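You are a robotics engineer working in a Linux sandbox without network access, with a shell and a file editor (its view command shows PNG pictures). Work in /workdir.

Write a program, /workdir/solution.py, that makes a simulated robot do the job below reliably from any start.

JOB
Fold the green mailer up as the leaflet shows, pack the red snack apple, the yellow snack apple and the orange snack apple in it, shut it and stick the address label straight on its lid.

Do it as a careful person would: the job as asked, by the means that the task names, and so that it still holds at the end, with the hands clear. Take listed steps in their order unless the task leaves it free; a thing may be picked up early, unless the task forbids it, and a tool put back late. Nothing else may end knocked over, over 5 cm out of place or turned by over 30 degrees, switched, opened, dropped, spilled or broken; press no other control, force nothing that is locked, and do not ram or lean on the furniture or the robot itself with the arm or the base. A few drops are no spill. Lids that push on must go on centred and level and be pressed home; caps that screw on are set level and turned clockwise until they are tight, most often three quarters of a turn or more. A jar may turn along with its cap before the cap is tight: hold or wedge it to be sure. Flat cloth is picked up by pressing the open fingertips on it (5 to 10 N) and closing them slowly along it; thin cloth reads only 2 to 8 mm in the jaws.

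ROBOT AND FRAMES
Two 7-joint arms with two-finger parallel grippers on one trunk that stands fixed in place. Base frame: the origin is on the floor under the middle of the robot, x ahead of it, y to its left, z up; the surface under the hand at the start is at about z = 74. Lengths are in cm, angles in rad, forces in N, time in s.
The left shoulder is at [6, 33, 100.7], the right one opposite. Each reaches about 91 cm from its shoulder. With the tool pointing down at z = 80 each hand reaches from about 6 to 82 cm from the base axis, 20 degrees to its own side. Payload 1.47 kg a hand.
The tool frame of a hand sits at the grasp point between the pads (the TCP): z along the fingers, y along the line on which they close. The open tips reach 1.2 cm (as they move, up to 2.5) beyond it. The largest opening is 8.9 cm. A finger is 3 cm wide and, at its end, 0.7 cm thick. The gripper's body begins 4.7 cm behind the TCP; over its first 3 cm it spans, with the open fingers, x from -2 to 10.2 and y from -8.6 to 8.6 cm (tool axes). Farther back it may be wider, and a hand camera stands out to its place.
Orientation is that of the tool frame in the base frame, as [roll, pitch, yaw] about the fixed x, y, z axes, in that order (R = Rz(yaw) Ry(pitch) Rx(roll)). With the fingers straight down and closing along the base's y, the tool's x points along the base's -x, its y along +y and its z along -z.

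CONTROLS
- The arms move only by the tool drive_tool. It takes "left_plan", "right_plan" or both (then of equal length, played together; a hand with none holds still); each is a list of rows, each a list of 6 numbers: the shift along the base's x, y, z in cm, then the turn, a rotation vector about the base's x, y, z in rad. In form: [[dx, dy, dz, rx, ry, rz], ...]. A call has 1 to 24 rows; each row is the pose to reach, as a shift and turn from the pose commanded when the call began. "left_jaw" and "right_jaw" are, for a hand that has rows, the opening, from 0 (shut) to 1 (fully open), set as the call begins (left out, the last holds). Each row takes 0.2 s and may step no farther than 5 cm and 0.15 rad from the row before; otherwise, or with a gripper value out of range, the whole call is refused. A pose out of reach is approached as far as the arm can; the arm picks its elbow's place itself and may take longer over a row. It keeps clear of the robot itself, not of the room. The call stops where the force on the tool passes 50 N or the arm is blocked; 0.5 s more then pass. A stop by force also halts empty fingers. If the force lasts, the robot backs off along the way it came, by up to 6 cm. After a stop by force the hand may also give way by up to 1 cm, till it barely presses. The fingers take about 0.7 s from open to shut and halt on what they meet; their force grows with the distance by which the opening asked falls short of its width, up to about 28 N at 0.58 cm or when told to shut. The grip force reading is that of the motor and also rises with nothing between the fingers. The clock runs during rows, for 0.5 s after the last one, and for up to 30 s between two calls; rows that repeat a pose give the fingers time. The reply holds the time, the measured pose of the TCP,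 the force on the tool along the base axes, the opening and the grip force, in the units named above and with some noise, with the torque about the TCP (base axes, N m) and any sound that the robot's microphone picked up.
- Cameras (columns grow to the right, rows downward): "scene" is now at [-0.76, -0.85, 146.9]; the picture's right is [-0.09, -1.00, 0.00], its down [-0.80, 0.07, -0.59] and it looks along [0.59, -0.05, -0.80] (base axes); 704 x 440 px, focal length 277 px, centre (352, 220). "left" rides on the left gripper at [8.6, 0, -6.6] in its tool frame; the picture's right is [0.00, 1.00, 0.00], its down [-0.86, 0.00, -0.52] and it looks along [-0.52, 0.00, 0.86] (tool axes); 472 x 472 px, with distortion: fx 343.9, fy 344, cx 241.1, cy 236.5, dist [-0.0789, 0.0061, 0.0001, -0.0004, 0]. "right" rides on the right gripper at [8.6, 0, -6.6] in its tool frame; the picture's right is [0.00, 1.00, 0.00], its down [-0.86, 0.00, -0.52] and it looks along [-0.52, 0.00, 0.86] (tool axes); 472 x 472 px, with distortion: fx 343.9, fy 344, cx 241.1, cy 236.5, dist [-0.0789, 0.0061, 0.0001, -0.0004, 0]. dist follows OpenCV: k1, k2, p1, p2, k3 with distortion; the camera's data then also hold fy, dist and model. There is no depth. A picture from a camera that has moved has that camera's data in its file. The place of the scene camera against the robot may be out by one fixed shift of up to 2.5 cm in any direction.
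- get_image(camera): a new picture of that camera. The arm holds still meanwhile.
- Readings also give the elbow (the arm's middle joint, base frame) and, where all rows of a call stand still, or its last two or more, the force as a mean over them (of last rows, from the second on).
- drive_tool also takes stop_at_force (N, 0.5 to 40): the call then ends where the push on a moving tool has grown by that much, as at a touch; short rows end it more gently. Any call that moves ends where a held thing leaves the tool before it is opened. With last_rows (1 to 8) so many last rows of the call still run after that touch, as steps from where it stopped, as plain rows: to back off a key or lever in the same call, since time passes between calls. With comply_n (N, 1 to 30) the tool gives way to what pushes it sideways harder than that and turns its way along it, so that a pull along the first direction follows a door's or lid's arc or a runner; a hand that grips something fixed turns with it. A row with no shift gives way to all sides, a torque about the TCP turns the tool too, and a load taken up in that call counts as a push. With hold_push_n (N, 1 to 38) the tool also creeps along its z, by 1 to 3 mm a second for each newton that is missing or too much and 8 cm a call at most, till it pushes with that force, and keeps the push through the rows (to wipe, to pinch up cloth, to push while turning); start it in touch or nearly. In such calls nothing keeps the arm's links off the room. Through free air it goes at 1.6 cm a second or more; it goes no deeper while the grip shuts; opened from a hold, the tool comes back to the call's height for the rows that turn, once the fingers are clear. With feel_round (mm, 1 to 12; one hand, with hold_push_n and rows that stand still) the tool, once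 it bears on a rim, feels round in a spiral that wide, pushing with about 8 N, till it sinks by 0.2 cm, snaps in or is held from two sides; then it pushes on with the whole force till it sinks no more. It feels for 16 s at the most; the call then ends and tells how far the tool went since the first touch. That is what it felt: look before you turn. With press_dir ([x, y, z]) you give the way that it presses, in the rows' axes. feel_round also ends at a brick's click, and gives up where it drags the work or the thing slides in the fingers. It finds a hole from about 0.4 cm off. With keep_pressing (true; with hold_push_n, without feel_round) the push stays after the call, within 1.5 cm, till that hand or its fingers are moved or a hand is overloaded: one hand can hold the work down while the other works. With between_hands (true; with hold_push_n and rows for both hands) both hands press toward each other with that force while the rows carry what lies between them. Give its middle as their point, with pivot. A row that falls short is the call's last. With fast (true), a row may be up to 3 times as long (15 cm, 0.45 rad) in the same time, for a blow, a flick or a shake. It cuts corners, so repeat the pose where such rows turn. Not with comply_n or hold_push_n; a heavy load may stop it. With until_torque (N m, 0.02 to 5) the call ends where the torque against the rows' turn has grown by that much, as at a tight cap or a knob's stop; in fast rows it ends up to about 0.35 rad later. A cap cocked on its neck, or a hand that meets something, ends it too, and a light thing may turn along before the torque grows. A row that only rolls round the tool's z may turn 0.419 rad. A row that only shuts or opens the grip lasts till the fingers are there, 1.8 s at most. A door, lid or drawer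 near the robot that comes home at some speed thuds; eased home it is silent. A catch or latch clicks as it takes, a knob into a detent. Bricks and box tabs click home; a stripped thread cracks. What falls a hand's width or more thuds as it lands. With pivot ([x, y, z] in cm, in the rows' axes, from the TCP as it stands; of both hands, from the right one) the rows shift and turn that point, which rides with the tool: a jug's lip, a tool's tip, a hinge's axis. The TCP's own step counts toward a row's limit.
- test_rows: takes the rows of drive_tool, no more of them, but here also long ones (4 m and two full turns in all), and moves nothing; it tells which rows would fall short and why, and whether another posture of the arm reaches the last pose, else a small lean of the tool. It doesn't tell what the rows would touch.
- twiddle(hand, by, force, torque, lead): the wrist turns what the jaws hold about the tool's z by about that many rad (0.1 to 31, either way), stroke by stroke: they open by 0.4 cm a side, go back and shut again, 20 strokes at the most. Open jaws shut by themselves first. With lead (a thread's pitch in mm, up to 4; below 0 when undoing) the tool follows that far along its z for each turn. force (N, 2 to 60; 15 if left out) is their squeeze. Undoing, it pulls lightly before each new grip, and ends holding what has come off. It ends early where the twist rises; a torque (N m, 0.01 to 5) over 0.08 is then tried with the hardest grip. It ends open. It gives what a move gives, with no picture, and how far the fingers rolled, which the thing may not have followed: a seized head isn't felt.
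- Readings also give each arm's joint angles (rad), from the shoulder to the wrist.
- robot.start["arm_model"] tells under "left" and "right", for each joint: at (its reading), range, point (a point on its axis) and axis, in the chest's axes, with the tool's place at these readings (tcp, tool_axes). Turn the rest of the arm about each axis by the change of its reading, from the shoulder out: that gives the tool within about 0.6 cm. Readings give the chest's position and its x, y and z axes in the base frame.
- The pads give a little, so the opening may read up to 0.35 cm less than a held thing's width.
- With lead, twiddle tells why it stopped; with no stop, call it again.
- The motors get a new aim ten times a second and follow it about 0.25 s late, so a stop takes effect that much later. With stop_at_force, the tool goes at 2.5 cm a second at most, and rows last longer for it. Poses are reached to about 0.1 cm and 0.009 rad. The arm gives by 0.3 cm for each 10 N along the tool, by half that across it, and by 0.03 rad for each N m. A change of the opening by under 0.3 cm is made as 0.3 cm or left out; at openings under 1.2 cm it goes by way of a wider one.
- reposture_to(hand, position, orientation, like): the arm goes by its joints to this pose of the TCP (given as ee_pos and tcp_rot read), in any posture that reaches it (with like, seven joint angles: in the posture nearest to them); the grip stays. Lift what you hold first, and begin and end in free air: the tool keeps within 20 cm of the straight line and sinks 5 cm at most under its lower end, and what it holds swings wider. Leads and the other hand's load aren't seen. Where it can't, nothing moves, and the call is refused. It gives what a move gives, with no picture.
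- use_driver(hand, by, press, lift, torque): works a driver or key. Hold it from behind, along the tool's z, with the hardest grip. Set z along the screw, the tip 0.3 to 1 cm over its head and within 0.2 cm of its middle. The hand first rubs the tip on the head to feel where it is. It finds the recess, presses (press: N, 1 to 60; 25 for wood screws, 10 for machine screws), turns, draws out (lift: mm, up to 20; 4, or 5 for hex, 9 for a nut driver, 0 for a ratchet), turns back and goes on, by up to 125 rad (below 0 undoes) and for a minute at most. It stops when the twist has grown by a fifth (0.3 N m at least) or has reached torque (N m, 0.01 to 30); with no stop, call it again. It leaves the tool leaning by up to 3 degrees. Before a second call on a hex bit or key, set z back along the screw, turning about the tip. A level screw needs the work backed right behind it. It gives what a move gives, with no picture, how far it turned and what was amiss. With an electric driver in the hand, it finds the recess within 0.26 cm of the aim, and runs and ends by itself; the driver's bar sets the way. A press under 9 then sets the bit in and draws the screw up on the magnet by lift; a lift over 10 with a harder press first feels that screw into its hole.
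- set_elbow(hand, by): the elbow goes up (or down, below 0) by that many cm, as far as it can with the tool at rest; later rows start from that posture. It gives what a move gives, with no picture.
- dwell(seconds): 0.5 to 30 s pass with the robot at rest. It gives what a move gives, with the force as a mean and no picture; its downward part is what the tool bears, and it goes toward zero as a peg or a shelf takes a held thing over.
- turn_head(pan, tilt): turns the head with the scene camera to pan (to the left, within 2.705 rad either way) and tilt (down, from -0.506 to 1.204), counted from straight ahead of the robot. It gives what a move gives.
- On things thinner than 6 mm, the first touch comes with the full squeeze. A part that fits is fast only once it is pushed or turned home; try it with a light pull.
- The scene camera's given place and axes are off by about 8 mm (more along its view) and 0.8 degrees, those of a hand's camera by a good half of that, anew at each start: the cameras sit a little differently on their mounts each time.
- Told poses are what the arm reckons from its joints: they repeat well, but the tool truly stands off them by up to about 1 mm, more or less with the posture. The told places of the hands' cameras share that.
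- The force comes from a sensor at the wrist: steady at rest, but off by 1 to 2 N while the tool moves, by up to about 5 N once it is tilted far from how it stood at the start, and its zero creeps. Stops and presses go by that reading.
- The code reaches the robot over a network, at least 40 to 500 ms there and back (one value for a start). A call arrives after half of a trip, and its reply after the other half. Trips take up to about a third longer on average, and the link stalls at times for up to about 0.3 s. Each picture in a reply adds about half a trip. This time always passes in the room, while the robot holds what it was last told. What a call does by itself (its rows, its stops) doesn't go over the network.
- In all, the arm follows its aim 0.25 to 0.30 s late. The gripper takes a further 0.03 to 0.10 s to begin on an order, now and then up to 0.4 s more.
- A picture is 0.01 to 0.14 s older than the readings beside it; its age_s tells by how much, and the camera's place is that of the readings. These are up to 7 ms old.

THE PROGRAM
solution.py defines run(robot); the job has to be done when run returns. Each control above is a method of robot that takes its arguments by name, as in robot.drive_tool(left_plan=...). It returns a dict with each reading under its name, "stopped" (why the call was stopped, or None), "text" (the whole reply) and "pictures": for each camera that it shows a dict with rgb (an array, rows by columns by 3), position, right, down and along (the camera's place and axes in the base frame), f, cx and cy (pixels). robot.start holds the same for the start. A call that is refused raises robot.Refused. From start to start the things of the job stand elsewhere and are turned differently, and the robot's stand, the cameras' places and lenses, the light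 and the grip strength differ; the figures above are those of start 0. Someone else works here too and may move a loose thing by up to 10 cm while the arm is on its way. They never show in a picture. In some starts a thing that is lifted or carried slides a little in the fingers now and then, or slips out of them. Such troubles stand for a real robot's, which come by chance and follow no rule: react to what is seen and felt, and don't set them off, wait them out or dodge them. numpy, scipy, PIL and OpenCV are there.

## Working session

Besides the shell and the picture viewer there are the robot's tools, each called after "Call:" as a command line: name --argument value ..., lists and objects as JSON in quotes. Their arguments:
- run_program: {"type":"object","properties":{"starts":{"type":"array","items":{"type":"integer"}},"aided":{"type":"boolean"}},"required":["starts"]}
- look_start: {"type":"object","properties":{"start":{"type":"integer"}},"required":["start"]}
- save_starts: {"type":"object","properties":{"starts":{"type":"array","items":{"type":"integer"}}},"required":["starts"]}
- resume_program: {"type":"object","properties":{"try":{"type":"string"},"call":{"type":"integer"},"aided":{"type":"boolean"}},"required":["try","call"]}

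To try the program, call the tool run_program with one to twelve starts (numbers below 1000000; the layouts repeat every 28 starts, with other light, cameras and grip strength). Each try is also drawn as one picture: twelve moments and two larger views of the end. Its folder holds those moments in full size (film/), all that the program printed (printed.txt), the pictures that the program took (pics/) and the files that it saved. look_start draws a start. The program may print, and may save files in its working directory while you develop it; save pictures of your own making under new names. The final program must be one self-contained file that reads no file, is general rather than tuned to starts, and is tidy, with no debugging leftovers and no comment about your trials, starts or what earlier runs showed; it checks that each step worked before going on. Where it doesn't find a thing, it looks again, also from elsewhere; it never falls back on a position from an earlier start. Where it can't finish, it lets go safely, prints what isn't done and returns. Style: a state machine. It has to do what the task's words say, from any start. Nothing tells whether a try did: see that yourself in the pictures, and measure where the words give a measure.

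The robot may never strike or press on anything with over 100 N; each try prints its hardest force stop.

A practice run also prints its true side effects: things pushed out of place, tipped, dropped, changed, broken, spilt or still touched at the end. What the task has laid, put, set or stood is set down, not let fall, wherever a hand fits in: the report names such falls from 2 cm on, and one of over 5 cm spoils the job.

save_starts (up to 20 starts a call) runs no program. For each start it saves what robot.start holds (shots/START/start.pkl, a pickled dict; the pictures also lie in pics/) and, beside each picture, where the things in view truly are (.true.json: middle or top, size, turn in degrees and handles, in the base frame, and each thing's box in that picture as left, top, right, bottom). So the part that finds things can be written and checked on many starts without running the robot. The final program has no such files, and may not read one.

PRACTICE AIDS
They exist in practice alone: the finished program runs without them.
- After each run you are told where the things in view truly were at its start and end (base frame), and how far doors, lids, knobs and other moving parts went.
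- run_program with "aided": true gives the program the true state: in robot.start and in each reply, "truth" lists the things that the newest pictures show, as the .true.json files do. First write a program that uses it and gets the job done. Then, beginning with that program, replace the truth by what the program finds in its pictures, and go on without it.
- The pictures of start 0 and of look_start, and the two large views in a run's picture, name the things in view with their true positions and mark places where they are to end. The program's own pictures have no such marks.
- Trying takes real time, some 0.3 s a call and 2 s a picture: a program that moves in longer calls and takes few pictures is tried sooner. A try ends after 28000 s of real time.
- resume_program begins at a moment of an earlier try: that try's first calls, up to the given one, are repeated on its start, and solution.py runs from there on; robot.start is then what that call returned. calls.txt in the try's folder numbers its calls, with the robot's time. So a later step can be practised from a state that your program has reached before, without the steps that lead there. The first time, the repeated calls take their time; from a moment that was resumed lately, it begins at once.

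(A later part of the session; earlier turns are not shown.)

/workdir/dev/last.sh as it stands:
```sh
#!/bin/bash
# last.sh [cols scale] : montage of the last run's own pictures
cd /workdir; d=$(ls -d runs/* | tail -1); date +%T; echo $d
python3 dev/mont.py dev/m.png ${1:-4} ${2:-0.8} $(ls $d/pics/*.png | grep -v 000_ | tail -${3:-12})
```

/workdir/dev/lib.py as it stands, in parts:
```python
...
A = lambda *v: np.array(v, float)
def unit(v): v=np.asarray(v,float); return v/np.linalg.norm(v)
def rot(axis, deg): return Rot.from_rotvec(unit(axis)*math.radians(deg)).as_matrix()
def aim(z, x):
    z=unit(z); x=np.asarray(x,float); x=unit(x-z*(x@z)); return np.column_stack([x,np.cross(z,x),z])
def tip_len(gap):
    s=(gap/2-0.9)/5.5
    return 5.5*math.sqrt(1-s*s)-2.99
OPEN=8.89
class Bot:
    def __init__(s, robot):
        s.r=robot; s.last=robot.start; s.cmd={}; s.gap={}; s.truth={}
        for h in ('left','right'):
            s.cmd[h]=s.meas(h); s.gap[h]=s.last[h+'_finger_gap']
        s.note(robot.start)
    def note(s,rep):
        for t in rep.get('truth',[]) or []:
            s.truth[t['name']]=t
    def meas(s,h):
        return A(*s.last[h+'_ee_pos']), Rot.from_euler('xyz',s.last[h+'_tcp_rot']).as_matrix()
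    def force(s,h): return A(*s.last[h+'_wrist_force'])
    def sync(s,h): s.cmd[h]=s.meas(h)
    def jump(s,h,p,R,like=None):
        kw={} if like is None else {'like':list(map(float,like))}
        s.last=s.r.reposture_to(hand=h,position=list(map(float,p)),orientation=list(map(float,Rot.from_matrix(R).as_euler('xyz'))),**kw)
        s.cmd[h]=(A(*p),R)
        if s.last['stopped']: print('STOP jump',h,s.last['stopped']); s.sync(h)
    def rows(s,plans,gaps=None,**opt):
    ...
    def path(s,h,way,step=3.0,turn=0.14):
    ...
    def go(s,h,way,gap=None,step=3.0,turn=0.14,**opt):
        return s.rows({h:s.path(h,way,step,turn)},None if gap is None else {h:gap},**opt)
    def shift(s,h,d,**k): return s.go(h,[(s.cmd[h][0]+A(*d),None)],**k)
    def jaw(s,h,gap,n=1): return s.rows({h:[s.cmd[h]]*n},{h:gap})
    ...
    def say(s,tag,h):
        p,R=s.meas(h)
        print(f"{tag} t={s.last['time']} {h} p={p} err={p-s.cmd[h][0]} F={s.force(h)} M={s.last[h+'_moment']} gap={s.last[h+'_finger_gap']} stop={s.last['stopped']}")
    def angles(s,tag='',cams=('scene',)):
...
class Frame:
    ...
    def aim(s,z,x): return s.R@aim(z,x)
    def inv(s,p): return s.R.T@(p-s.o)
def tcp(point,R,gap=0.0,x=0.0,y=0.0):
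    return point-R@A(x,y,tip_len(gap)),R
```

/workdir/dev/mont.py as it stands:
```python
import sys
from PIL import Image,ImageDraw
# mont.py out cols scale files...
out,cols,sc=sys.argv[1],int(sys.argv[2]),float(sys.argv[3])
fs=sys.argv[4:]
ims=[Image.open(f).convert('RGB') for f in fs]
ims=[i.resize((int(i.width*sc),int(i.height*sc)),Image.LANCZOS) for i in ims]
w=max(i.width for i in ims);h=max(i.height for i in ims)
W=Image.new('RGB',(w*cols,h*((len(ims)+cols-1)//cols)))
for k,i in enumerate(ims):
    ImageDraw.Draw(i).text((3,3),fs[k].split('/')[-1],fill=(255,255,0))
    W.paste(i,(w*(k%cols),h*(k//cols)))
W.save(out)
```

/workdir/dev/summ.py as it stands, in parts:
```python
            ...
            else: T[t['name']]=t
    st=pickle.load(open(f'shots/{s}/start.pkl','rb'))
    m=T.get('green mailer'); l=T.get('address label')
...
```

View /workdir/runs/008_start7/film.png

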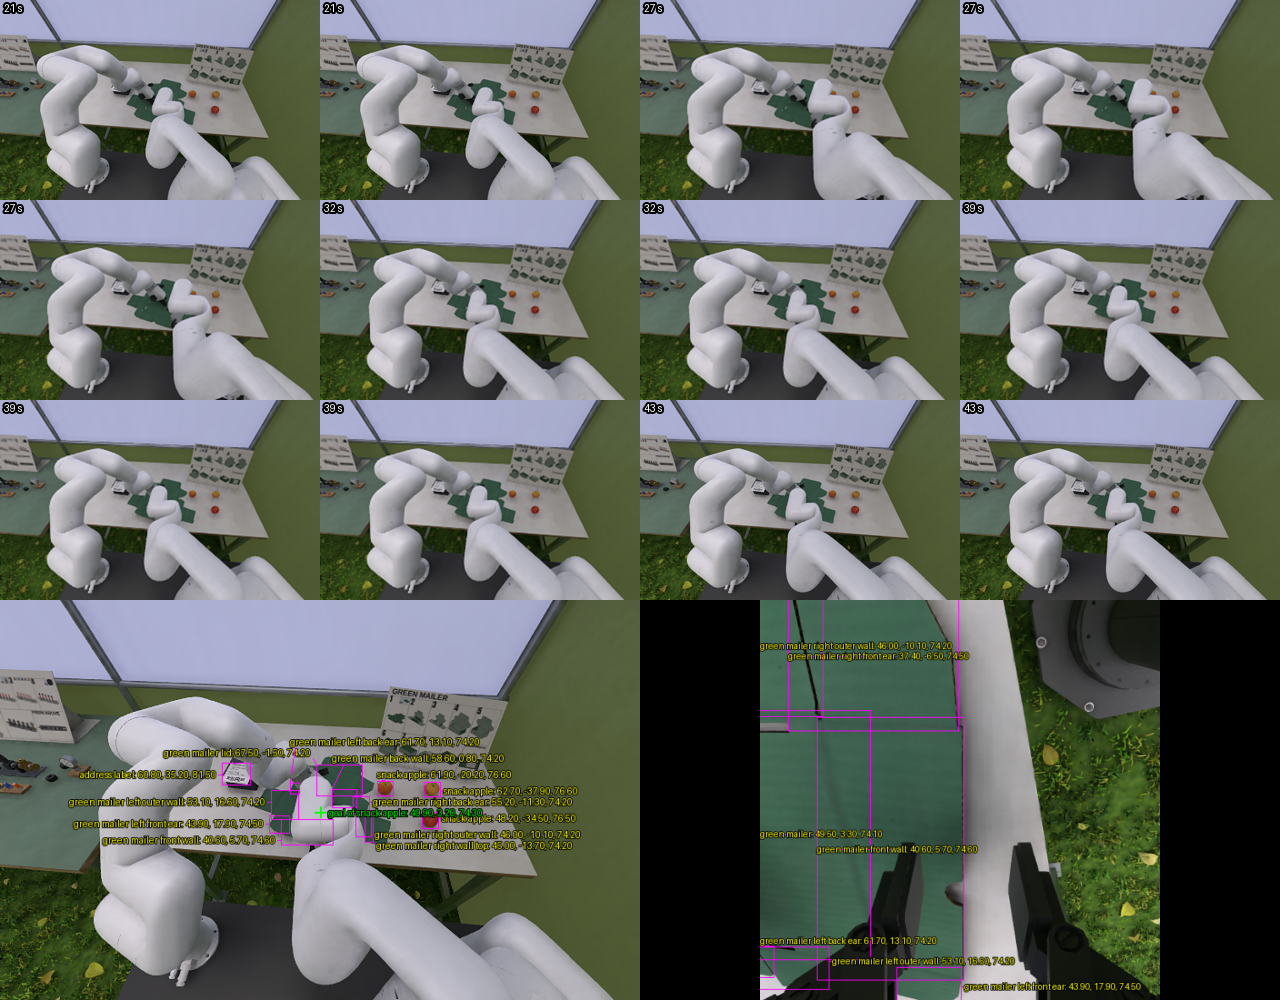

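```bash
cd /workdir; cat >> dev/lib.py <<'E'
class Kin:
    def __init__(s,model,chest):
        s.at=A(*model['at']); s.lim=np.array(model['range']); s.pt=np.array(model['point'])+chest
        s.ax=np.array([unit(a) for a in model['axis']]); s.p0=A(*model['tcp'])+chest; s.R0=np.array(model['tool_axes']).T
    def fk(s,q):
        R=np.eye(3); t=np.zeros(3); pts=[]; axs=[]
        Rs=Rot.from_rotvec(s.ax*(q-s.at)[:,None]).as_matrix()
        for i in range(7):
            pts.append(R@s.pt[i]+t); axs.append(R@s.ax[i])
            t=t+R@(s.pt[i]-Rs[i]@s.pt[i]); R=R@Rs[i]
        return R@s.p0+t,R@s.R0,np.array(pts),np.array(axs)
    def ik(s,p,R,q,pull=0.3,n=60):
        q=q.copy()
        for it in range(n):
            p1,R1,pts,axs=s.fk(q)
            e=np.r_[(p-p1)/30,Rot.from_matrix(R@R1.T).as_rotvec()]
            J=np.r_[np.cross(axs,p1-pts).T/30,axs.T]
            Jp=J.T@np.linalg.inv(J@J.T+1e-3*np.eye(6))
            g=np.zeros(7); g[2]=-q[2]
            dq=Jp@e+(pull if it<n-8 else 0)*(g-Jp@(J@g))
            q=np.clip(q+dq/max(1,np.abs(dq).max()/0.4),s.lim[:,0]+0.03,s.lim[:,1]-0.03)
        return q,np.linalg.norm(e)
    def best(s,p,R):
        d=p-s.pt[0]; head=math.atan2(d[1],d[0])*s.ax[0][2]; out=[]
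        for q5,q6 in ((0,1.3),(1.5,1.0),(-1.5,1.0),(0,-0.7)):
            for q7 in (-2,0,2):
                q,e=s.ik(p,R,A(head,0.3,0,1.5,q5,q6,q7),n=30)
                if e<3e-3: out.append((abs(q[2])+0.4*abs(q[4])+3*max(0,abs(q[6])-2.4),q))
        return min(out,key=lambda t:t[0])[1] if out else None
def kins(st): return {h:Kin(st['arm_model'][h],A(0,0,100.7)) for h in ('left','right')}
E
python3 - <<'E'
import pickle,sys,time
sys.path.insert(0,'dev')
from lib import *
st=pickle.load(open('shots/7/start.pkl','rb'))
K=kins(st)
print(K['right'].fk(A(2.173, 0.923, -1.644, 2.119, 0.97, 1.302, 1.95))[:3])
print(K['left'].fk(A(-0.871, 0.738, 1.251, 1.728, -0.604, 1.461, -2.602))[:2])
F=Frame(48.5,3.5,-105)
t=time.time()
for h,p,R in (('right',F.p(4,-11,10),F.aim([0,0,-1],[1,0,0])),('right',F.p(4,-11,10),F.aim([0,0,-1],[-1,0,0])),('left',F.p(3,3.5,2),F.aim([0.6,0,-0.8],[0,1,0])),('left',F.p(3,3.5,2),F.aim([0.6,0,-0.8],[1,0,0])),('left',F.p(3,3.5,2),F.aim([0.6,0,-0.8],[-1,0,0]))):
    q=K[h].best(p,R); print(h,q,K[h].fk(q)[2][3])
print(time.time()-t)
E
```

```text
(array([38.03,  0.1 , 89.17]), array([[-0.26, -0.96,  0.  ],
       [-0.96,  0.26,  0.  ],
       [-0.  , -0.  , -1.  ]]), array([[  6.  , -33.  , 100.7 ],
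       [  6.  , -33.  , 100.7 ],
       [ -7.24, -13.75, 118.38],
       [ -2.8 , -10.98, 118.69],
       [ 30.46,  -0.77, 113.85],
       [ 30.46,  -0.77, 113.85],
       [ 38.02,   0.09, 104.15]]))
(array([54.98, 27.94, 90.02]), array([[-0.97, -0.  , -0.26],
       [-0.  ,  1.  ,  0.  ],
       [ 0.26,  0.  , -0.97]]))
right [ 0.86  0.18 -0.    2.21  0.    0.75  2.69] [ 12.86 -25.1  128.57]
right [ 0.85  0.18  0.    2.21 -0.    0.75 -0.45] [ 12.87 -25.11 128.57]
left [ 0.46  0.6  -0.    1.93  1.02  0.77 -0.62] [ 24.68  23.72 121.93]
left [ 0.46  0.6  -0.01  1.93  1.02  0.77 -2.19] [ 24.67  23.69 121.93]
left [0.46 0.6  0.   1.93 1.02 0.76 0.95] [ 24.7   23.77 121.94]
0.28130197525024414
```

```bash
cd /workdir; python3 - <<'E'
s=open('dev/lib.py').read()
s=s.replace("        s.note(robot.start)\n","        s.note(robot.start); s.K={h:Kin(m,A(0,0,100.7)) for h,m in MODEL.items()}\n")
s=s.replace("        kw={} if like is None","        if like is None: like=s.K[h].best(p,R)\n        kw={} if like is None")
import pickle
st=pickle.load(open('shots/7/start.pkl','rb'))
s+="MODEL="+repr(st['arm_model'])+"\n"
open('dev/lib.py','w').write(s)
E
cat > dev/e5.py <<'E'
def run(robot):
    b=Bot(robot)
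    F=Frame(48.4,3.6,-105)
    RL=F.aim([0.6,0,-0.8],[0,1,0])
    b.jaw('left',0)
    b.jump('left',*tcp(F.p(2,2,12),RL))
    b.go('left',[tcp(F.p(2,2,1.2),RL)]); b.sync('left')
    b.rows({'left':[b.cmd['left']]*10},hold_push_n=25,press_dir=[0,0,-1],keep_pressing=True); b.say('press','left')
    R=F.R@rot([1,0,0],5)@aim([0,0,-1],[1,0,0])
    sy=-1 if (R[:,1]@F.d(0,1,0))>0 else 1
    G=4.0
    P=lambda y,z,R=R,g=G:tcp(F.p(4,y,z),R,g,y=sy*g/2)
    def where(tag,g=G):
        p,R=b.meas('right'); print(tag,'pad',F.inv(p+R@A(0,sy*g/2,tip_len(g))),'F',F.R.T@b.force('right'),'L',F.inv(b.meas('left')[0]),F.R.T@b.force('left'),b.last['stopped'] and b.last['stopped'][:30])
    b.jump('right',*P(-13.4,14))
    b.go('right',[P(-13.4,0.4)],gap=G)
    b.shift('right',[0,0,-0.8],step=0.06,stop_at_force=2); where('table')
    arc=lambda th,r=6.9:F.d(0,-r*math.cos(math.radians(th)),r*math.sin(math.radians(th)))
    b.rows({'right':[b.cmd['right']]*8},hold_push_n=10,press_dir=list(F.d(0,1,0))); where('edge')
    for t0,t1 in ((0,15),(15,30),(30,45)):
        p,_=b.cmd['right']
        b.rows({'right':[(p+arc(t)-arc(t0),R) for t in np.linspace(t0,t1,6)[1:]]},hold_push_n=10,press_dir=list(-unit(arc(t0*0.7+t1*0.3)))); where(t1)
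    b.angles('lift',('right',))
    b.shift('right',F.d(0,-3,0),step=0.6); where('rel'); b.sync('right')
    d=b.angles('rel',('right',)); F=Frame(d['M'][0][0],d['M'][0][1],-105)
    if d.get('front wall',0)<6: return
    R=F.R@rot([1,0,0],20)@aim([0,0,-1],[1,0,0])
    G=OPEN
    P=lambda y,z,R=R,g=G:tcp(F.p(4,y,z),R,g,y=sy*g/2)
    b.go('right',[P(-14,4),P(-14,0.5)],gap=OPEN)
    def Q(th,r=5.5):
        t=math.radians(th); return P(-5.9-r*math.cos(t)-0.13*math.sin(t),0.13+r*math.sin(t)-0.13*math.cos(t))
    prev=10
    for th in (60,90,110):
        b.go('right',[Q(t) for t in range(prev,th+1,10)],step=1); where(th,G)
        b.angles(th,('right',))
        b.go('right',[Q(t) for t in range(th,th-41,-10)],step=1); prev=th-40
        b.angles('back',('right',))
    robot.dwell(seconds=10)
    b.angles('later',('right',))
E
cat dev/lib.py dev/e5.py > solution.py
```

```text
(no output)
```

Call:
run_program --starts '[7]' --aided true

```text
start 7: the program ran to its end; ended at 30 s after 14 calls; force stops 1, the hardest at 50 N; side effects: apple mailer is still touched; picture: runs/009_start7/film.png
truly, at the start (base frame, cm): green mailer middle [48.4, 3.6, 74.1], turned -105.0 degrees; snack apple middle [48.2, -34.5, 76.5], turned -3.0 degrees; green mailer inside top [48.8, 3.5, 74.3], turned -105.0 degrees; snack apple middle [62.7, -37.9, 76.6], turned -105.0 degrees; snack apple middle [61.9, -20.2, 76.6], turned -143.0 degrees; address label middle [60.8, 35.2, 81.5], turned -94.0 degrees; green mailer front wall middle [39.4, 6.0, 74.1], turned to 0.0 degrees (shut 90.0, open 0.0); green mailer left front ear middle [42.8, 18.2, 74.1], turned to -0.0 degrees (shut 90.0, open 0.0); green mailer left outer wall middle [52.0, 16.9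, 74.1], turned to -0.0 degrees (shut 90.0, open 0.0); green mailer back wall middle [57.4, 1.1, 74.1], turned to -0.0 degrees (shut 90.0, open 0.0); green mailer left wall top middle [53.0, 20.5, 74.1], turned to 0.0 degrees (shut 90.0, open 0.0); green mailer left back ear middle [60.6, 13.3, 74.1], turned to 0.0 degrees (shut 90.0, open 0.0); green mailer right inner wall middle [42.8, -17.0, 74.1], turned to 0.0 degrees (shut 90.0, open 0.0); green mailer right front ear middle [36.2, -6.2, 74.1], turned to -0.0 degrees (shut 90.0, open 0.0); green mailer left inner wall middle [54.0, 24.1, 74.1], turned to 0.0 degrees (shut 90.0, open 0.0); green mailer right outer wall middle [44.8, -9.7, 74.1], turned to -0.0 degrees (shut 90.0, open 0.0)
truly, at the end (base frame, cm): green mailer middle [49.4, 3.3, 74.1], turned -104.0 degrees; snack apple middle [48.2, -34.5, 76.5], turned -3.0 degrees; green mailer inside top [49.8, 3.2, 74.3], turned -104.0 degrees; snack apple middle [61.9, -20.2, 76.6], turned -143.0 degrees; address label middle [60.8, 35.2, 81.5], turned -94.0 degrees; green mailer front wall middle [40.4, 5.6, 74.2], turned to 0.0 degrees (shut 90.0, open 0.0); green mailer back wall middle [58.5, 0.9, 74.2], turned to 0.0 degrees (shut 90.0, open 0.0); green mailer right front ear middle [37.3, -6.7, 74.2], turned to 0.1 degrees (shut 90.0, open 0.0); green mailer right outer wall middle [46.0, -10.1, 74.2], turned to 0.1 degrees (shut 90.0, open 0.0); green mailer right back ear middle [55.2, -11.3, 74.2], turned to 0.1 degrees (shut 90.0, open 0.0); green mailer left outer wall middle [52.8, 16.6, 74.2], turned to 0.2 degrees (shut 90.0, open 0.0); green mailer left back ear middle [61.5, 13.2, 74.2], turned to 0.0 degrees (shut 90.0, open 0.0);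 green mailer lid middle [67.4, -1.3, 74.2], turned to -0.0 degrees (shut 90.0, open 0.0); green mailer left front ear middle [43.6, 17.8, 74.2], turned to 0.0 degrees (shut 90.0, open 0.0); green mailer right wall top middle [45.0, -13.8, 74.2], turned to -0.1 degrees (shut 90.0, open 0.0); green mailer left wall top middle [53.8, 20.3, 74.2], turned to -0.0 degrees (shut 90.0, open 0.0)
truly, parts that move: green mailer front wall turns from 90 (shut) to 0 (open) degrees: 0 at the start, 0 to 12.4 on the way, 0 at the end; green mailer left front ear turns from 90 (shut) to 0 (open) degrees: -0 at the start, -0 to -0 on the way, 0 at the end; green mailer left outer wall turns from 90 (shut) to 0 (open) degrees: -0 at the start, -0 to 0.3 on the way, 0.2 at the end; green mailer back wall turns from 90 (shut) to 0 (open) degrees: -0 at the start, -0 to -0 on the way, 0 at the end; green mailer left wall top turns from 90 (shut) to 0 (open) degrees: 0 at the start, 0 to 0 on the way, -0 at the end; green mailer left back ear turns from 90 (shut) to 0 (open) degrees: 0 at the start, 0 to 0 on the way, 0 at the end; green mailer right inner wall turns from 90 (shut) to 0 (open) degrees: 0 at the start, 0 to 0 on the way, 0 at the end; green mailer right front ear turns from 90 (shut) to 0 (open) degrees: -0 at the start, -0 to 0.1 on the way, 0.1 at the end
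press t=9.3 left p=[50.34  2.52 76.41] err=[0. 0. 0.] F=[-8.1  5.  25.3] M=[0.03, 0.2, -0.02] gap=0.0 stop=None
table pad [  4.01 -13.49   0.11] F [-0.1  -0.03  0.1 ] L [0.55 2.21 2.41] [-1.03 -7.73 24.4 ] stopped in row 8 (right hand):
edge pad [  4.04 -12.18   0.08] F [ 1.45 -8.1   2.5 ] L [0.5  2.54 2.4 ] [-1.1  -3.61 25.2 ] None
15 pad [  4.13 -11.72   1.57] F [ 1.   -8.74 -1.8 ] L [0.48 2.72 2.4 ] [-0.14 -0.24 23.3 ] None
STOP stopped in row 3 (left hand): the force on the tool passed its limit at 50 N (the readings are from after the stop); the commanded pose is now the measured one
30 pad [  4.08 -11.38   1.94] F [0.14 0.24 0.2 ] L [0.33 2.88 2.5 ] [ 0.55 -0.89  1.9 ] stopped in row 3 (left hand): 
45 pad [ 4.12 -8.6   2.15] F [-0.32  0.02  0.  ] L [0.37 2.88 2.51] [ 0.23 -0.46  2.8 ] None
ANG lift {'M': ([49.4, 3.3, 74.1], -104.0, 0), 'right front ear': 0.1, 'right outer wall': 0.1, 'right back ear': 0.1, 'left outer wall': 0.2, 'right wall top': -0.1}
rel pad [  4.17 -11.63   2.14] F [-0.19 -0.05  0.  ] L [0.37 2.88 2.51] [-0.04 -0.22  2.6 ] None
ANG rel {'M': ([49.4, 3.3, 74.1], -104.0, 0), 'right front ear': 0.1, 'right outer wall': 0.1, 'right back ear': 0.1, 'left outer wall': 0.2, 'right wall top': -0.1}
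```

```bash
cd /workdir; python3 - <<'E'
s=open('dev/e5.py').read()
s=s.replace("""    b.rows({'left':[b.cmd['left']]*10},hold_push_n=25,press_dir=[0,0,-1],keep_pressing=True); b.say('press','left')
""","""    b.shift('left',[0,0,-1.0],step=0.15,stop_at_force=3); b.say('touch','left')
    b.shift('left',[0,0,-0.4],step=0.2); b.say('press','left')
    b.shift('left',[0,0,-0.15],step=0.2); b.say('press','left')
""")
open('dev/e5.py','w').write(s)
E
cat dev/lib.py dev/e5.py > solution.py
```

```text
(no output)
```

Call:
run_program --starts '[7]' --aided true

```text
start 7: the program ran to its end; ended at 32 s after 16 calls; force stops 0; side effects: apple mailer is still touched; picture: runs/010_start7/film.png
truly, at the start (base frame, cm): green mailer middle [48.4, 3.6, 74.1], turned -105.0 degrees; snack apple middle [48.2, -34.5, 76.5], turned -3.0 degrees; green mailer inside top [48.8, 3.5, 74.3], turned -105.0 degrees; snack apple middle [62.7, -37.9, 76.6], turned -105.0 degrees; snack apple middle [61.9, -20.2, 76.6], turned -143.0 degrees; address label middle [60.8, 35.2, 81.5], turned -94.0 degrees; green mailer front wall middle [39.4, 6.0, 74.1], turned to 0.0 degrees (shut 90.0, open 0.0); green mailer left front ear middle [42.8, 18.2, 74.1], turned to -0.0 degrees (shut 90.0, open 0.0); green mailer left outer wall middle [52.0, 16.9, 74.1], turned to -0.0 degrees (shut 90.0, open 0.0); green mailer back wall middle [57.4, 1.1, 74.1], turned to -0.0 degrees (shut 90.0, open 0.0); green mailer left wall top middle [53.0, 20.5, 74.1], turned to 0.0 degrees (shut 90.0, open 0.0); green mailer left back ear middle [60.6, 13.3, 74.1], turned to 0.0 degrees (shut 90.0, open 0.0); green mailer right inner wall middle [42.8, -17.0, 74.1],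 turned to 0.0 degrees (shut 90.0, open 0.0); green mailer right front ear middle [36.2, -6.2, 74.1], turned to -0.0 degrees (shut 90.0, open 0.0); green mailer left inner wall middle [54.0, 24.1, 74.1], turned to 0.0 degrees (shut 90.0, open 0.0); green mailer right outer wall middle [44.8, -9.7, 74.1], turned to -0.0 degrees (shut 90.0, open 0.0)
truly, at the end (base frame, cm): green mailer middle [50.2, 3.2, 74.1], turned -105.0 degrees; snack apple middle [48.2, -34.5, 76.5], turned -3.0 degrees; green mailer inside top [50.6, 3.1, 74.3], turned -105.0 degrees; snack apple middle [61.9, -20.2, 76.6], turned -143.0 degrees; address label middle [60.8, 35.2, 81.5], turned -94.0 degrees; green mailer front wall middle [41.2, 5.5, 74.2], turned to 1.1 degrees (shut 90.0, open 0.0); green mailer back wall middle [59.2, 0.8, 74.1], turned to 0.0 degrees (shut 90.0, open 0.0); green mailer right front ear middle [38.1, -6.7, 74.2], turned to 0.0 degrees (shut 90.0, open 0.0); green mailer right outer wall middle [46.7, -10.2, 74.2], turned to 0.0 degrees (shut 90.0, open 0.0); green mailer left outer wall middle [53.7, 16.5, 74.2], turned to 0.0 degrees (shut 90.0, open 0.0); green mailer right back ear middle [55.9, -11.4, 74.2], turned to 0.0 degrees (shut 90.0, open 0.0); green mailer left back ear middle [62.3, 13.0, 74.2], turned to 0.0 degrees (shut 90.0, open 0.0); green mailer right wall top middle [45.7, -13.9, 74.2], turned to 0.0 degrees (shut 90.0, open 0.0); green mailer left front ear middle [44.5, 17.7, 74.2], turned to 0.0 degrees (shut 90.0, open 0.0); green mailer left wall top middle [54.6, 20.2, 74.2], turned to 0.0 degrees (shut 90.0, open 0.0); green mailer lid middle [68.1, -1.5, 74.1], turned to -0.0 degrees (shut 90.0, open 0.0)
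truly, parts that move: green mailer front wall turns from 90 (shut) to 0 (open) degrees: 0 at the start, 0 to 1.1 on the way, 1.1 at the end; green mailer left front ear turns from 90 (shut) to 0 (open) degrees: -0 at the start, -0 to -0 on the way, 0 at the end; green mailer left outer wall turns from 90 (shut) to 0 (open) degrees: -0 at the start, -0 to -0 on the way, 0 at the end; green mailer back wall turns from 90 (shut) to 0 (open) degrees: -0 at the start, -0 to -0 on the way, 0 at the end; green mailer left wall top turns from 90 (shut) to 0 (open) degrees: 0 at the start, 0 to 0 on the way, 0 at the end; green mailer left back ear turns from 90 (shut) to 0 (open) degrees: 0 at the start, 0 to 0 on the way, 0 at the end; green mailer right inner wall turns from 90 (shut) to 0 (open) degrees: 0 at the start, 0 to 0 on the way, 0 at the end; green mailer right front ear turns from 90 (shut) to 0 (open) degrees: -0 at the start, -0 to -0 on the way, 0 at the end
touch t=8.7 left p=[50.24  2.58 76.56] err=[0. 0. 0.] F=[ 0.2 -0.6  0.6] M=[0.02, 0.0, 0.0] gap=0.0 stop=stopped in row 7 (left hand): the force on the tool changed by as much as was asked; the commanded pose now lies on the row's line, as far along as the tool got
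press t=9.9 left p=[50.23  2.58 76.46] err=[-0.01  0.    0.3 ] F=[-2.7  0.9  7.2] M=[0.02, 0.07, 0.01] gap=0.0 stop=None
press t=10.9 left p=[50.24  2.58 76.43] err=[0.   0.   0.42] F=[-3.6  1.6  9.6] M=[-0.01, 0.09, 0.0] gap=0.0 stop=None
table pad [  3.99 -13.46   0.12] F [0.  0.  0.6] L [0.5  2.09 2.5 ] [ 0.42 -0.41  2.5 ] stopped in row 8 (right hand):
edge pad [  4.02 -11.3    0.14] F [ 0.36 -2.49  0.5 ] L [0.49 2.11 2.51] [0.71 0.81 2.5 ] None
15 pad [ 4.04 -9.59  1.81] F [-0.12 -0.34 -0.3 ] L [0.48 2.12 2.5 ] [0.62 0.79 2.5 ] None
30 pad [ 3.97 -6.92  2.74] F [ 0.13 -0.48  0.1 ] L [0.48 2.12 2.5 ] [0.62 0.79 2.7 ] None
45 pad [ 3.97 -4.14  3.06] F [-0.07 -0.12  0.1 ] L [0.48 2.12 2.5 ] [0.62 0.79 2.9 ] None
ANG lift {'M': ([50.2, 3.2, 74.1], -105.0, 0), 'front wall': 1.1}
rel pad [ 4.   -7.19  3.06] F [-0.22  0.04 -0.2 ] L [0.48 2.11 2.5 ] [0.54 1.08 2.5 ] None
ANG rel {'M': ([50.2, 3.2, 74.1], -105.0, 0), 'front wall': 1.1}
```

```bash
cd /workdir; python3 - <<'E'
s=open('dev/e5.py').read()
s=s.replace("""    b.shift('left',[0,0,-0.4],step=0.2); b.say('press','left')
    b.shift('left',[0,0,-0.15],step=0.2); b.say('press','left')
""","")
s=s.replace("""where('table')
""","""where('table')
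    b.sync('left'); b.shift('left',[0,0,-1.3],step=0.3); where('press')
""")
open('dev/e5.py','w').write(s)
E
cat dev/lib.py dev/e5.py > solution.py
```

```text
(no output)
```

Call:
run_program --starts '[7]' --aided true

```text
start 7: the program ran to its end; ended at 32 s after 15 calls; force stops 0; side effects: apple mailer is still touched; picture: runs/011_start7/film.png
truly, at the start (base frame, cm): green mailer middle [48.4, 3.6, 74.1], turned -105.0 degrees; snack apple middle [48.2, -34.5, 76.5], turned -3.0 degrees; green mailer inside top [48.8, 3.5, 74.3], turned -105.0 degrees; snack apple middle [62.7, -37.9, 76.6], turned -105.0 degrees; snack apple middle [61.9, -20.2, 76.6], turned -143.0 degrees; address label middle [60.8, 35.2, 81.5], turned -94.0 degrees; green mailer front wall middle [39.4, 6.0, 74.1], turned to 0.0 degrees (shut 90.0, open 0.0); green mailer left front ear middle [42.8, 18.2, 74.1], turned to -0.0 degrees (shut 90.0, open 0.0); green mailer left outer wall middle [52.0, 16.9, 74.1], turned to -0.0 degrees (shut 90.0, open 0.0); green mailer back wall middle [57.4, 1.1, 74.1], turned to -0.0 degrees (shut 90.0, open 0.0); green mailer left wall top middle [53.0, 20.5, 74.1], turned to 0.0 degrees (shut 90.0, open 0.0); green mailer left back ear middle [60.6, 13.3, 74.1], turned to 0.0 degrees (shut 90.0, open 0.0); green mailer right inner wall middle [42.8, -17.0, 74.1], turned to 0.0 degrees (shut 90.0, open 0.0); green mailer right front ear middle [36.2, -6.2, 74.1], turned to -0.0 degrees (shut 90.0, open 0.0); green mailer left inner wall middle [54.0, 24.1, 74.1], turned to 0.0 degrees (shut 90.0, open 0.0); green mailer right outer wall middle [44.8, -9.7, 74.1], turned to -0.0 degrees (shut 90.0, open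 0.0)
truly, at the end (base frame, cm): green mailer middle [49.3, 3.3, 74.1], turned -105.0 degrees; snack apple middle [48.2, -34.5, 76.5], turned -3.0 degrees; green mailer inside top [49.7, 3.2, 74.3], turned -105.0 degrees; snack apple middle [61.9, -20.2, 76.6], turned -143.0 degrees; address label middle [60.8, 35.2, 81.5], turned -94.0 degrees; green mailer front wall middle [40.3, 5.7, 74.1], turned to 0.0 degrees (shut 90.0, open 0.0); green mailer back wall middle [58.4, 1.0, 74.2], turned to 0.0 degrees (shut 90.0, open 0.0); green mailer right front ear middle [37.2, -6.6, 74.2], turned to 0.0 degrees (shut 90.0, open 0.0); green mailer right outer wall middle [45.8, -10.0, 74.2], turned to 0.0 degrees (shut 90.0, open 0.0); green mailer right back ear middle [55.0, -11.2, 74.2], turned to 0.1 degrees (shut 90.0, open 0.0); green mailer left outer wall middle [52.8, 16.7, 74.2], turned to 0.4 degrees (shut 90.0, open 0.0); green mailer left back ear middle [61.4, 13.2, 74.2], turned to 0.0 degrees (shut 90.0, open 0.0); green mailer lid middle [67.3, -1.4, 74.2], turned to -0.1 degrees (shut 90.0, open 0.0); green mailer right wall top middle [44.9, -13.7, 74.2], turned to -0.0 degrees (shut 90.0, open 0.0); green mailer left front ear middle [43.6, 17.9, 74.2], turned to 0.0 degrees (shut 90.0, open 0.0); green mailer left wall top middle [53.8, 20.3, 74.2], turned to -0.0 degrees (shut 90.0, open 0.0)
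truly, parts that move: green mailer front wall turns from 90 (shut) to 0 (open) degrees: 0 at the start, 0 to 12.2 on the way, 0 at the end; green mailer left front ear turns from 90 (shut) to 0 (open) degrees: -0 at the start, -0 to -0 on the way, 0 at the end; green mailer left outer wall turns from 90 (shut) to 0 (open) degrees: -0 at the start, -0 to 0.4 on the way, 0.4 at the end; green mailer back wall turns from 90 (shut) to 0 (open) degrees: -0 at the start, -0 to -0 on the way, 0 at the end; green mailer left wall top turns from 90 (shut) to 0 (open) degrees: 0 at the start, 0 to 0 on the way, -0 at the end; green mailer left back ear turns from 90 (shut) to 0 (open) degrees: 0 at the start, 0 to 0 on the way, 0 at the end; green mailer right inner wall turns from 90 (shut) to 0 (open) degrees: 0 at the start, 0 to 0 on the way, 0 at the end; green mailer right front ear turns from 90 (shut) to 0 (open) degrees: -0 at the start, -0 to -0 on the way, 0 at the end
touch t=8.7 left p=[50.22  2.57 76.55] err=[0. 0. 0.] F=[ 0.3 -0.9  0.6] M=[0.03, -0.01, 0.01] gap=0.0 stop=stopped in row 7 (left hand): the force on the tool changed by as much as was asked; the commanded pose now lies on the row's line, as far along as the tool got
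table pad [  4.02 -13.46   0.13] F [0.04 0.22 0.4 ] L [0.53 2.01 2.56] [0.8  0.11 0.1 ] stopped in row 8 (right hand):
press pad [  4.01 -13.49   0.15] F [-0.19 -0.05  0.2 ] L [0.48 2.19 2.4 ] [-2.33 -8.29 22.6 ] None
edge pad [  4.05 -12.14   0.08] F [ 1.45 -8.1   2.5 ] L [0.45 2.56 2.39] [-0.65 -0.28 18.6 ] None
15 pad [  4.15 -11.69   1.57] F [ 0.72 -8.09 -1.9 ] L [0.46 2.7  2.42] [-0.52  1.93 17.4 ] None
30 pad [ 3.97 -9.33  3.16] F [-0.29 -0.08 -0.1 ] L [0.43 2.7  2.42] [-0.54  1.62 18.1 ] None
45 pad [ 3.97 -6.6   3.41] F [-0.17 -0.15  0.2 ] L [0.43 2.7  2.42] [-0.54  1.62 18.1 ] None
ANG lift {'M': ([49.3, 3.3, 74.1], -105.0, 0), 'right back ear': 0.1, 'left outer wall': 0.4, 'lid': -0.1}
rel pad [ 4.01 -9.55  3.46] F [-0.03  0.1   0.1 ] L [0.43 2.7  2.42] [-0.59  1.81 17.8 ] None
ANG rel {'M': ([49.3, 3.3, 74.1], -105.0, 0), 'right back ear': 0.1, 'left outer wall': 0.4, 'lid': -0.1}
```

```bash
cd /workdir; cat runs/011_start7/calls.txt | tr '\n' ';'
cat > dev/e6.py <<'E'
def run(robot):
    b=Bot(robot)
    F=Frame(48.4,3.6,-105)
    R=F.R@rot([1,0,0],4)@aim([0,0,-1],[1,0,0])
    sy=-1 if (R[:,1]@F.d(0,1,0))>0 else 1
    G=4.0
    P=lambda y,z,R=R,g=G:tcp(F.p(4,y,z),R,g,y=sy*g/2)
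    def where(tag,g=G):
        p,R=b.meas('right'); print(tag,'pad',F.inv(p+R@A(0,sy*g/2,tip_len(g))),'F',F.R.T@b.force('right'),'L',F.inv(b.meas('left')[0]),F.R.T@b.force('left'),b.last['stopped'] and b.last['stopped'][:30])
    b.shift('left',[0,0,-1.6],step=0.4); where('press')
    b.go('right',[P(-13.2,-0.15)]); where('down')
    b.go('right',[P(-11.2,-0.15)],step=0.5); where('edge')
    r=11.2-6.5
    way=[P(-6.5-6.9*math.cos(t)+(6.9-r)*math.cos(t),-0.15+6.9*math.sin(t)-(6.9-r)*0.3*math.sin(t)) for t in np.radians([5,12,20,28,36,44])]
    b.rows({'right':way}); where('up')
    b.angles('lift',('right',))
    b.shift('right',F.d(0,-4,0),step=1); where('rel'); b.sync('right')
    d=b.angles('rel',('right',)); F=Frame(d['M'][0][0],d['M'][0][1],-105)
    if d.get('front wall',0)<6: return
    R=F.R@rot([1,0,0],20)@aim([0,0,-1],[1,0,0])
    G=OPEN
    P=lambda y,z,R=R,g=G:tcp(F.p(4,y,z),R,g,y=sy*g/2)
    b.go('right',[P(-14,4),P(-14,0.5)],gap=OPEN)
    def Q(th,r=5.5):
        t=math.radians(th); return P(-5.9-r*math.cos(t)-0.13*math.sin(t),0.13+r*math.sin(t)-0.13*math.cos(t))
    prev=10
    for th in (60,90,110):
        b.go('right',[Q(t) for t in range(prev,th+1,10)],step=1); where(th,G)
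        b.angles(th,('right',))
        b.go('right',[Q(t) for t in range(th,th-41,-10)],step=1); prev=th-40
        b.angles('back',('right',))
    robot.dwell(seconds=10)
    b.angles('later',('right',))
E
cat dev/lib.py dev/e6.py > solution.py
```

```text
1 1.5 s drive_tool;2 5.0 s reposture_to;3 6.5 s drive_tool;4 8.7 s drive_tool;5 15.6 s reposture_to;6 17.4 s drive_tool;7 19.7 s drive_tool;8 21.6 s drive_tool;9 23.9 s drive_tool;10 25.7 s drive_tool;11 27.5 s drive_tool;12 29.3 s drive_tool;13 29.6 s get_image;14 31.5 s drive_tool;15 31.7 s get_image;
```

Call:
resume_program --try "runs/011_start7" --call 7 --aided true

```text
start 7: the program ran to its end; ended at 28 s after 7 calls; force stops 1, the hardest at 50 N; side effects: apple mailer is still touched; picture: runs/012_start7/film.png
truly, at the start (base frame, cm): green mailer middle [48.4, 3.6, 74.1], turned -105.0 degrees; snack apple middle [48.2, -34.5, 76.5], turned -3.0 degrees; green mailer inside top [48.8, 3.5, 74.3], turned -105.0 degrees; snack apple middle [62.7, -37.9, 76.6], turned -105.0 degrees; snack apple middle [61.9, -20.2, 76.6], turned -143.0 degrees; address label middle [60.8, 35.2, 81.5], turned -94.0 degrees; green mailer front wall middle [39.4, 6.0, 74.1], turned to 0.0 degrees (shut 90.0, open 0.0); green mailer left front ear middle [42.8, 18.2, 74.1], turned to -0.0 degrees (shut 90.0, open 0.0); green mailer left outer wall middle [52.0, 16.9, 74.1], turned to -0.0 degrees (shut 90.0, open 0.0); green mailer back wall middle [57.4, 1.1, 74.1], turned to -0.0 degrees (shut 90.0, open 0.0); green mailer left wall top middle [53.0, 20.5, 74.1], turned to 0.0 degrees (shut 90.0, open 0.0); green mailer left back ear middle [60.6, 13.3, 74.1], turned to 0.0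 degrees (shut 90.0, open 0.0); green mailer right inner wall middle [42.8, -17.0, 74.1], turned to 0.0 degrees (shut 90.0, open 0.0); green mailer right front ear middle [36.2, -6.2, 74.1], turned to -0.0 degrees (shut 90.0, open 0.0); green mailer left inner wall middle [54.0, 24.1, 74.1], turned to 0.0 degrees (shut 90.0, open 0.0); green mailer right outer wall middle [44.8, -9.7, 74.1], turned to -0.0 degrees (shut 90.0, open 0.0)
truly, at the end (base frame, cm): green mailer middle [50.0, 3.1, 74.1], turned -104.0 degrees; snack apple middle [48.2, -34.5, 76.5], turned -3.0 degrees; green mailer inside top [50.4, 3.0, 74.3], turned -104.0 degrees; snack apple middle [61.9, -20.2, 76.6], turned -143.0 degrees; address label middle [60.8, 35.2, 81.5], turned -94.0 degrees; green mailer front wall middle [40.9, 5.4, 74.2], turned to 0.8 degrees (shut 90.0, open 0.0); green mailer back wall middle [59.1, 0.8, 74.2], turned to 0.0 degrees (shut 90.0, open 0.0); green mailer right front ear middle [37.9, -6.9, 74.2], turned to 0.1 degrees (shut 90.0, open 0.0); green mailer right outer wall middle [46.6, -10.3, 74.2], turned to 0.0 degrees (shut 90.0, open 0.0); green mailer left outer wall middle [53.4, 16.5, 74.2], turned to 0.0 degrees (shut 90.0, open 0.0); green mailer right back ear middle [55.8, -11.4, 74.2], turned to 0.2 degrees (shut 90.0, open 0.0); green mailer left back ear middle [62.0, 13.1, 74.2], turned to 0.0 degrees (shut 90.0, open 0.0); green mailer left front ear middle [44.1, 17.6, 74.2], turned to 0.0 degrees (shut 90.0, open 0.0); green mailer right wall top middle [45.7, -13.9, 74.2], turned to -0.0 degrees (shut 90.0, open 0.0); green mailer lid middle [68.0, -1.4, 74.2], turned to -0.0 degrees (shut 90.0, open 0.0); green mailer left wall top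 middle [54.3, 20.2, 74.2], turned to -0.0 degrees (shut 90.0, open 0.0)
truly, parts that move: green mailer front wall turns from 90 (shut) to 0 (open) degrees: 0 at the start, 0 to 0.8 on the way, 0.8 at the end; green mailer left front ear turns from 90 (shut) to 0 (open) degrees: -0 at the start, -0 to -0 on the way, 0 at the end; green mailer left outer wall turns from 90 (shut) to 0 (open) degrees: -0 at the start, -0 to 0.3 on the way, 0 at the end; green mailer back wall turns from 90 (shut) to 0 (open) degrees: -0 at the start, -0 to -0 on the way, 0 at the end; green mailer left wall top turns from 90 (shut) to 0 (open) degrees: 0 at the start, 0 to 0 on the way, -0 at the end; green mailer left back ear turns from 90 (shut) to 0 (open) degrees: 0 at the start, 0 to 0 on the way, 0 at the end; green mailer right inner wall turns from 90 (shut) to 0 (open) degrees: 0 at the start, 0 to 0 on the way, 0 at the end; green mailer right front ear turns from 90 (shut) to 0 (open) degrees: -0 at the start, -0 to 0.1 on the way, 0.1 at the end
press pad [  4.02 -13.49   0.13] F [0.  0.  0.3] L [0.52 2.21 2.38] [-1.69 -9.15 27.8 ] None
down pad [  3.92 -13.28   0.09] F [ 1.16 -2.38  5.3 ] L [0.52 2.21 2.38] [-1.84 -8.98 27.5 ] None
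STOP stopped in row 4 (left hand): the force on the tool passed its limit at 50 N (the readings are from after the stop); the commanded pose is now the measured one
edge pad [  3.99 -11.84   0.13] F [ 0.24 -1.28  3.1 ] L [0.3  2.65 2.49] [ 0.88 -0.59  1.5 ] stopped in row 4 (left hand): 
STOP stopped in row 3 (right hand): the held thing left the tool; the commanded pose is now the measured one
up pad [  3.99 -10.97   1.78] F [-0.1  -0.03  0.  ] L [0.31 2.76 2.53] [ 0.97 -0.15  1.5 ] stopped in row 3 (right hand):
ANG lift {'M': ([50.0, 3.1, 74.1], -104.0, 0), 'front wall': 0.8, 'right front ear': 0.1, 'right back ear': 0.2}
rel pad [  4.01 -14.97   1.78] F [-0.17 -0.15  0.1 ] L [0.3  2.76 2.52] [ 1.25 -0.8   1.1 ] None
ANG rel {'M': ([50.0, 3.1, 74.1], -104.0, 0), 'front wall': 0.8, 'right front ear': 0.1, 'right back ear': 0.2}
```

```bash
cd /workdir
cat > dev/vis.py <<'E'
import numpy as np, cv2, json, pickle
from PIL import Image
def load(png):
    d=json.load(open(png[:-4]+'.json')); d={k:(np.array(v) if isinstance(v,list) else v) for k,v in d.items()}
    d['rgb']=np.array(Image.open(png).convert('RGB')); return d
def project(c,P):
    Q=(np.asarray(P,float)-c['position'])@np.column_stack([c['right'],c['down'],c['along']])
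    z=np.maximum(Q[...,2],1e-3); x=Q[...,0]/z; y=Q[...,1]/z
    if 'dist' in c:
        k1,k2,p1,p2,k3=c['dist']; r=np.minimum(x*x+y*y,2.5); g=1+r*(k1+r*(k2+r*k3))
        x,y=x*g+2*p1*x*y+p2*(r+2*x*x),y*g+p1*(r+2*y*y)+2*p2*x*y
    return np.stack([c['cx']+c['f']*x,c['cy']+c.get('fy',c['f'])*y],-1)
def rect(c,fn,us,vs):
    U,V=np.meshgrid(us,vs); uv=project(c,fn(U,V)).astype(np.float32)
    return cv2.remap(c['rgb'],uv[...,0]-0.5,uv[...,1]-0.5,cv2.INTER_LINEAR)
E
python3 - <<'E'
import sys; sys.path.insert(0,'dev')
from vis import *
ims=[]
for s in range(28):
    c=pickle.load(open(f'shots/{s}/start.pkl','rb'))['pictures']['scene']
    im=rect(c,lambda U,V:np.stack([V,U,74+0*U],-1),np.arange(75,-75,-0.5),np.arange(110,15,-0.5))
    im=np.ascontiguousarray(im)
    for x in (30,50,70,90): cv2.line(im,(0,(110-x)*2),(8,(110-x)*2),(255,0,0))
    cv2.putText(im,str(s),(2,14),0,0.5,(255,255,0),1)
    ims.append(im)
W=np.vstack([np.hstack(ims[i*6:i*6+6]+[ims[0]*0]*(6-len(ims[i*6:i*6+6]))) for i in range(5)])
Image.fromarray(W).save('dev/m.png')
E
```

```text
(no output)
```

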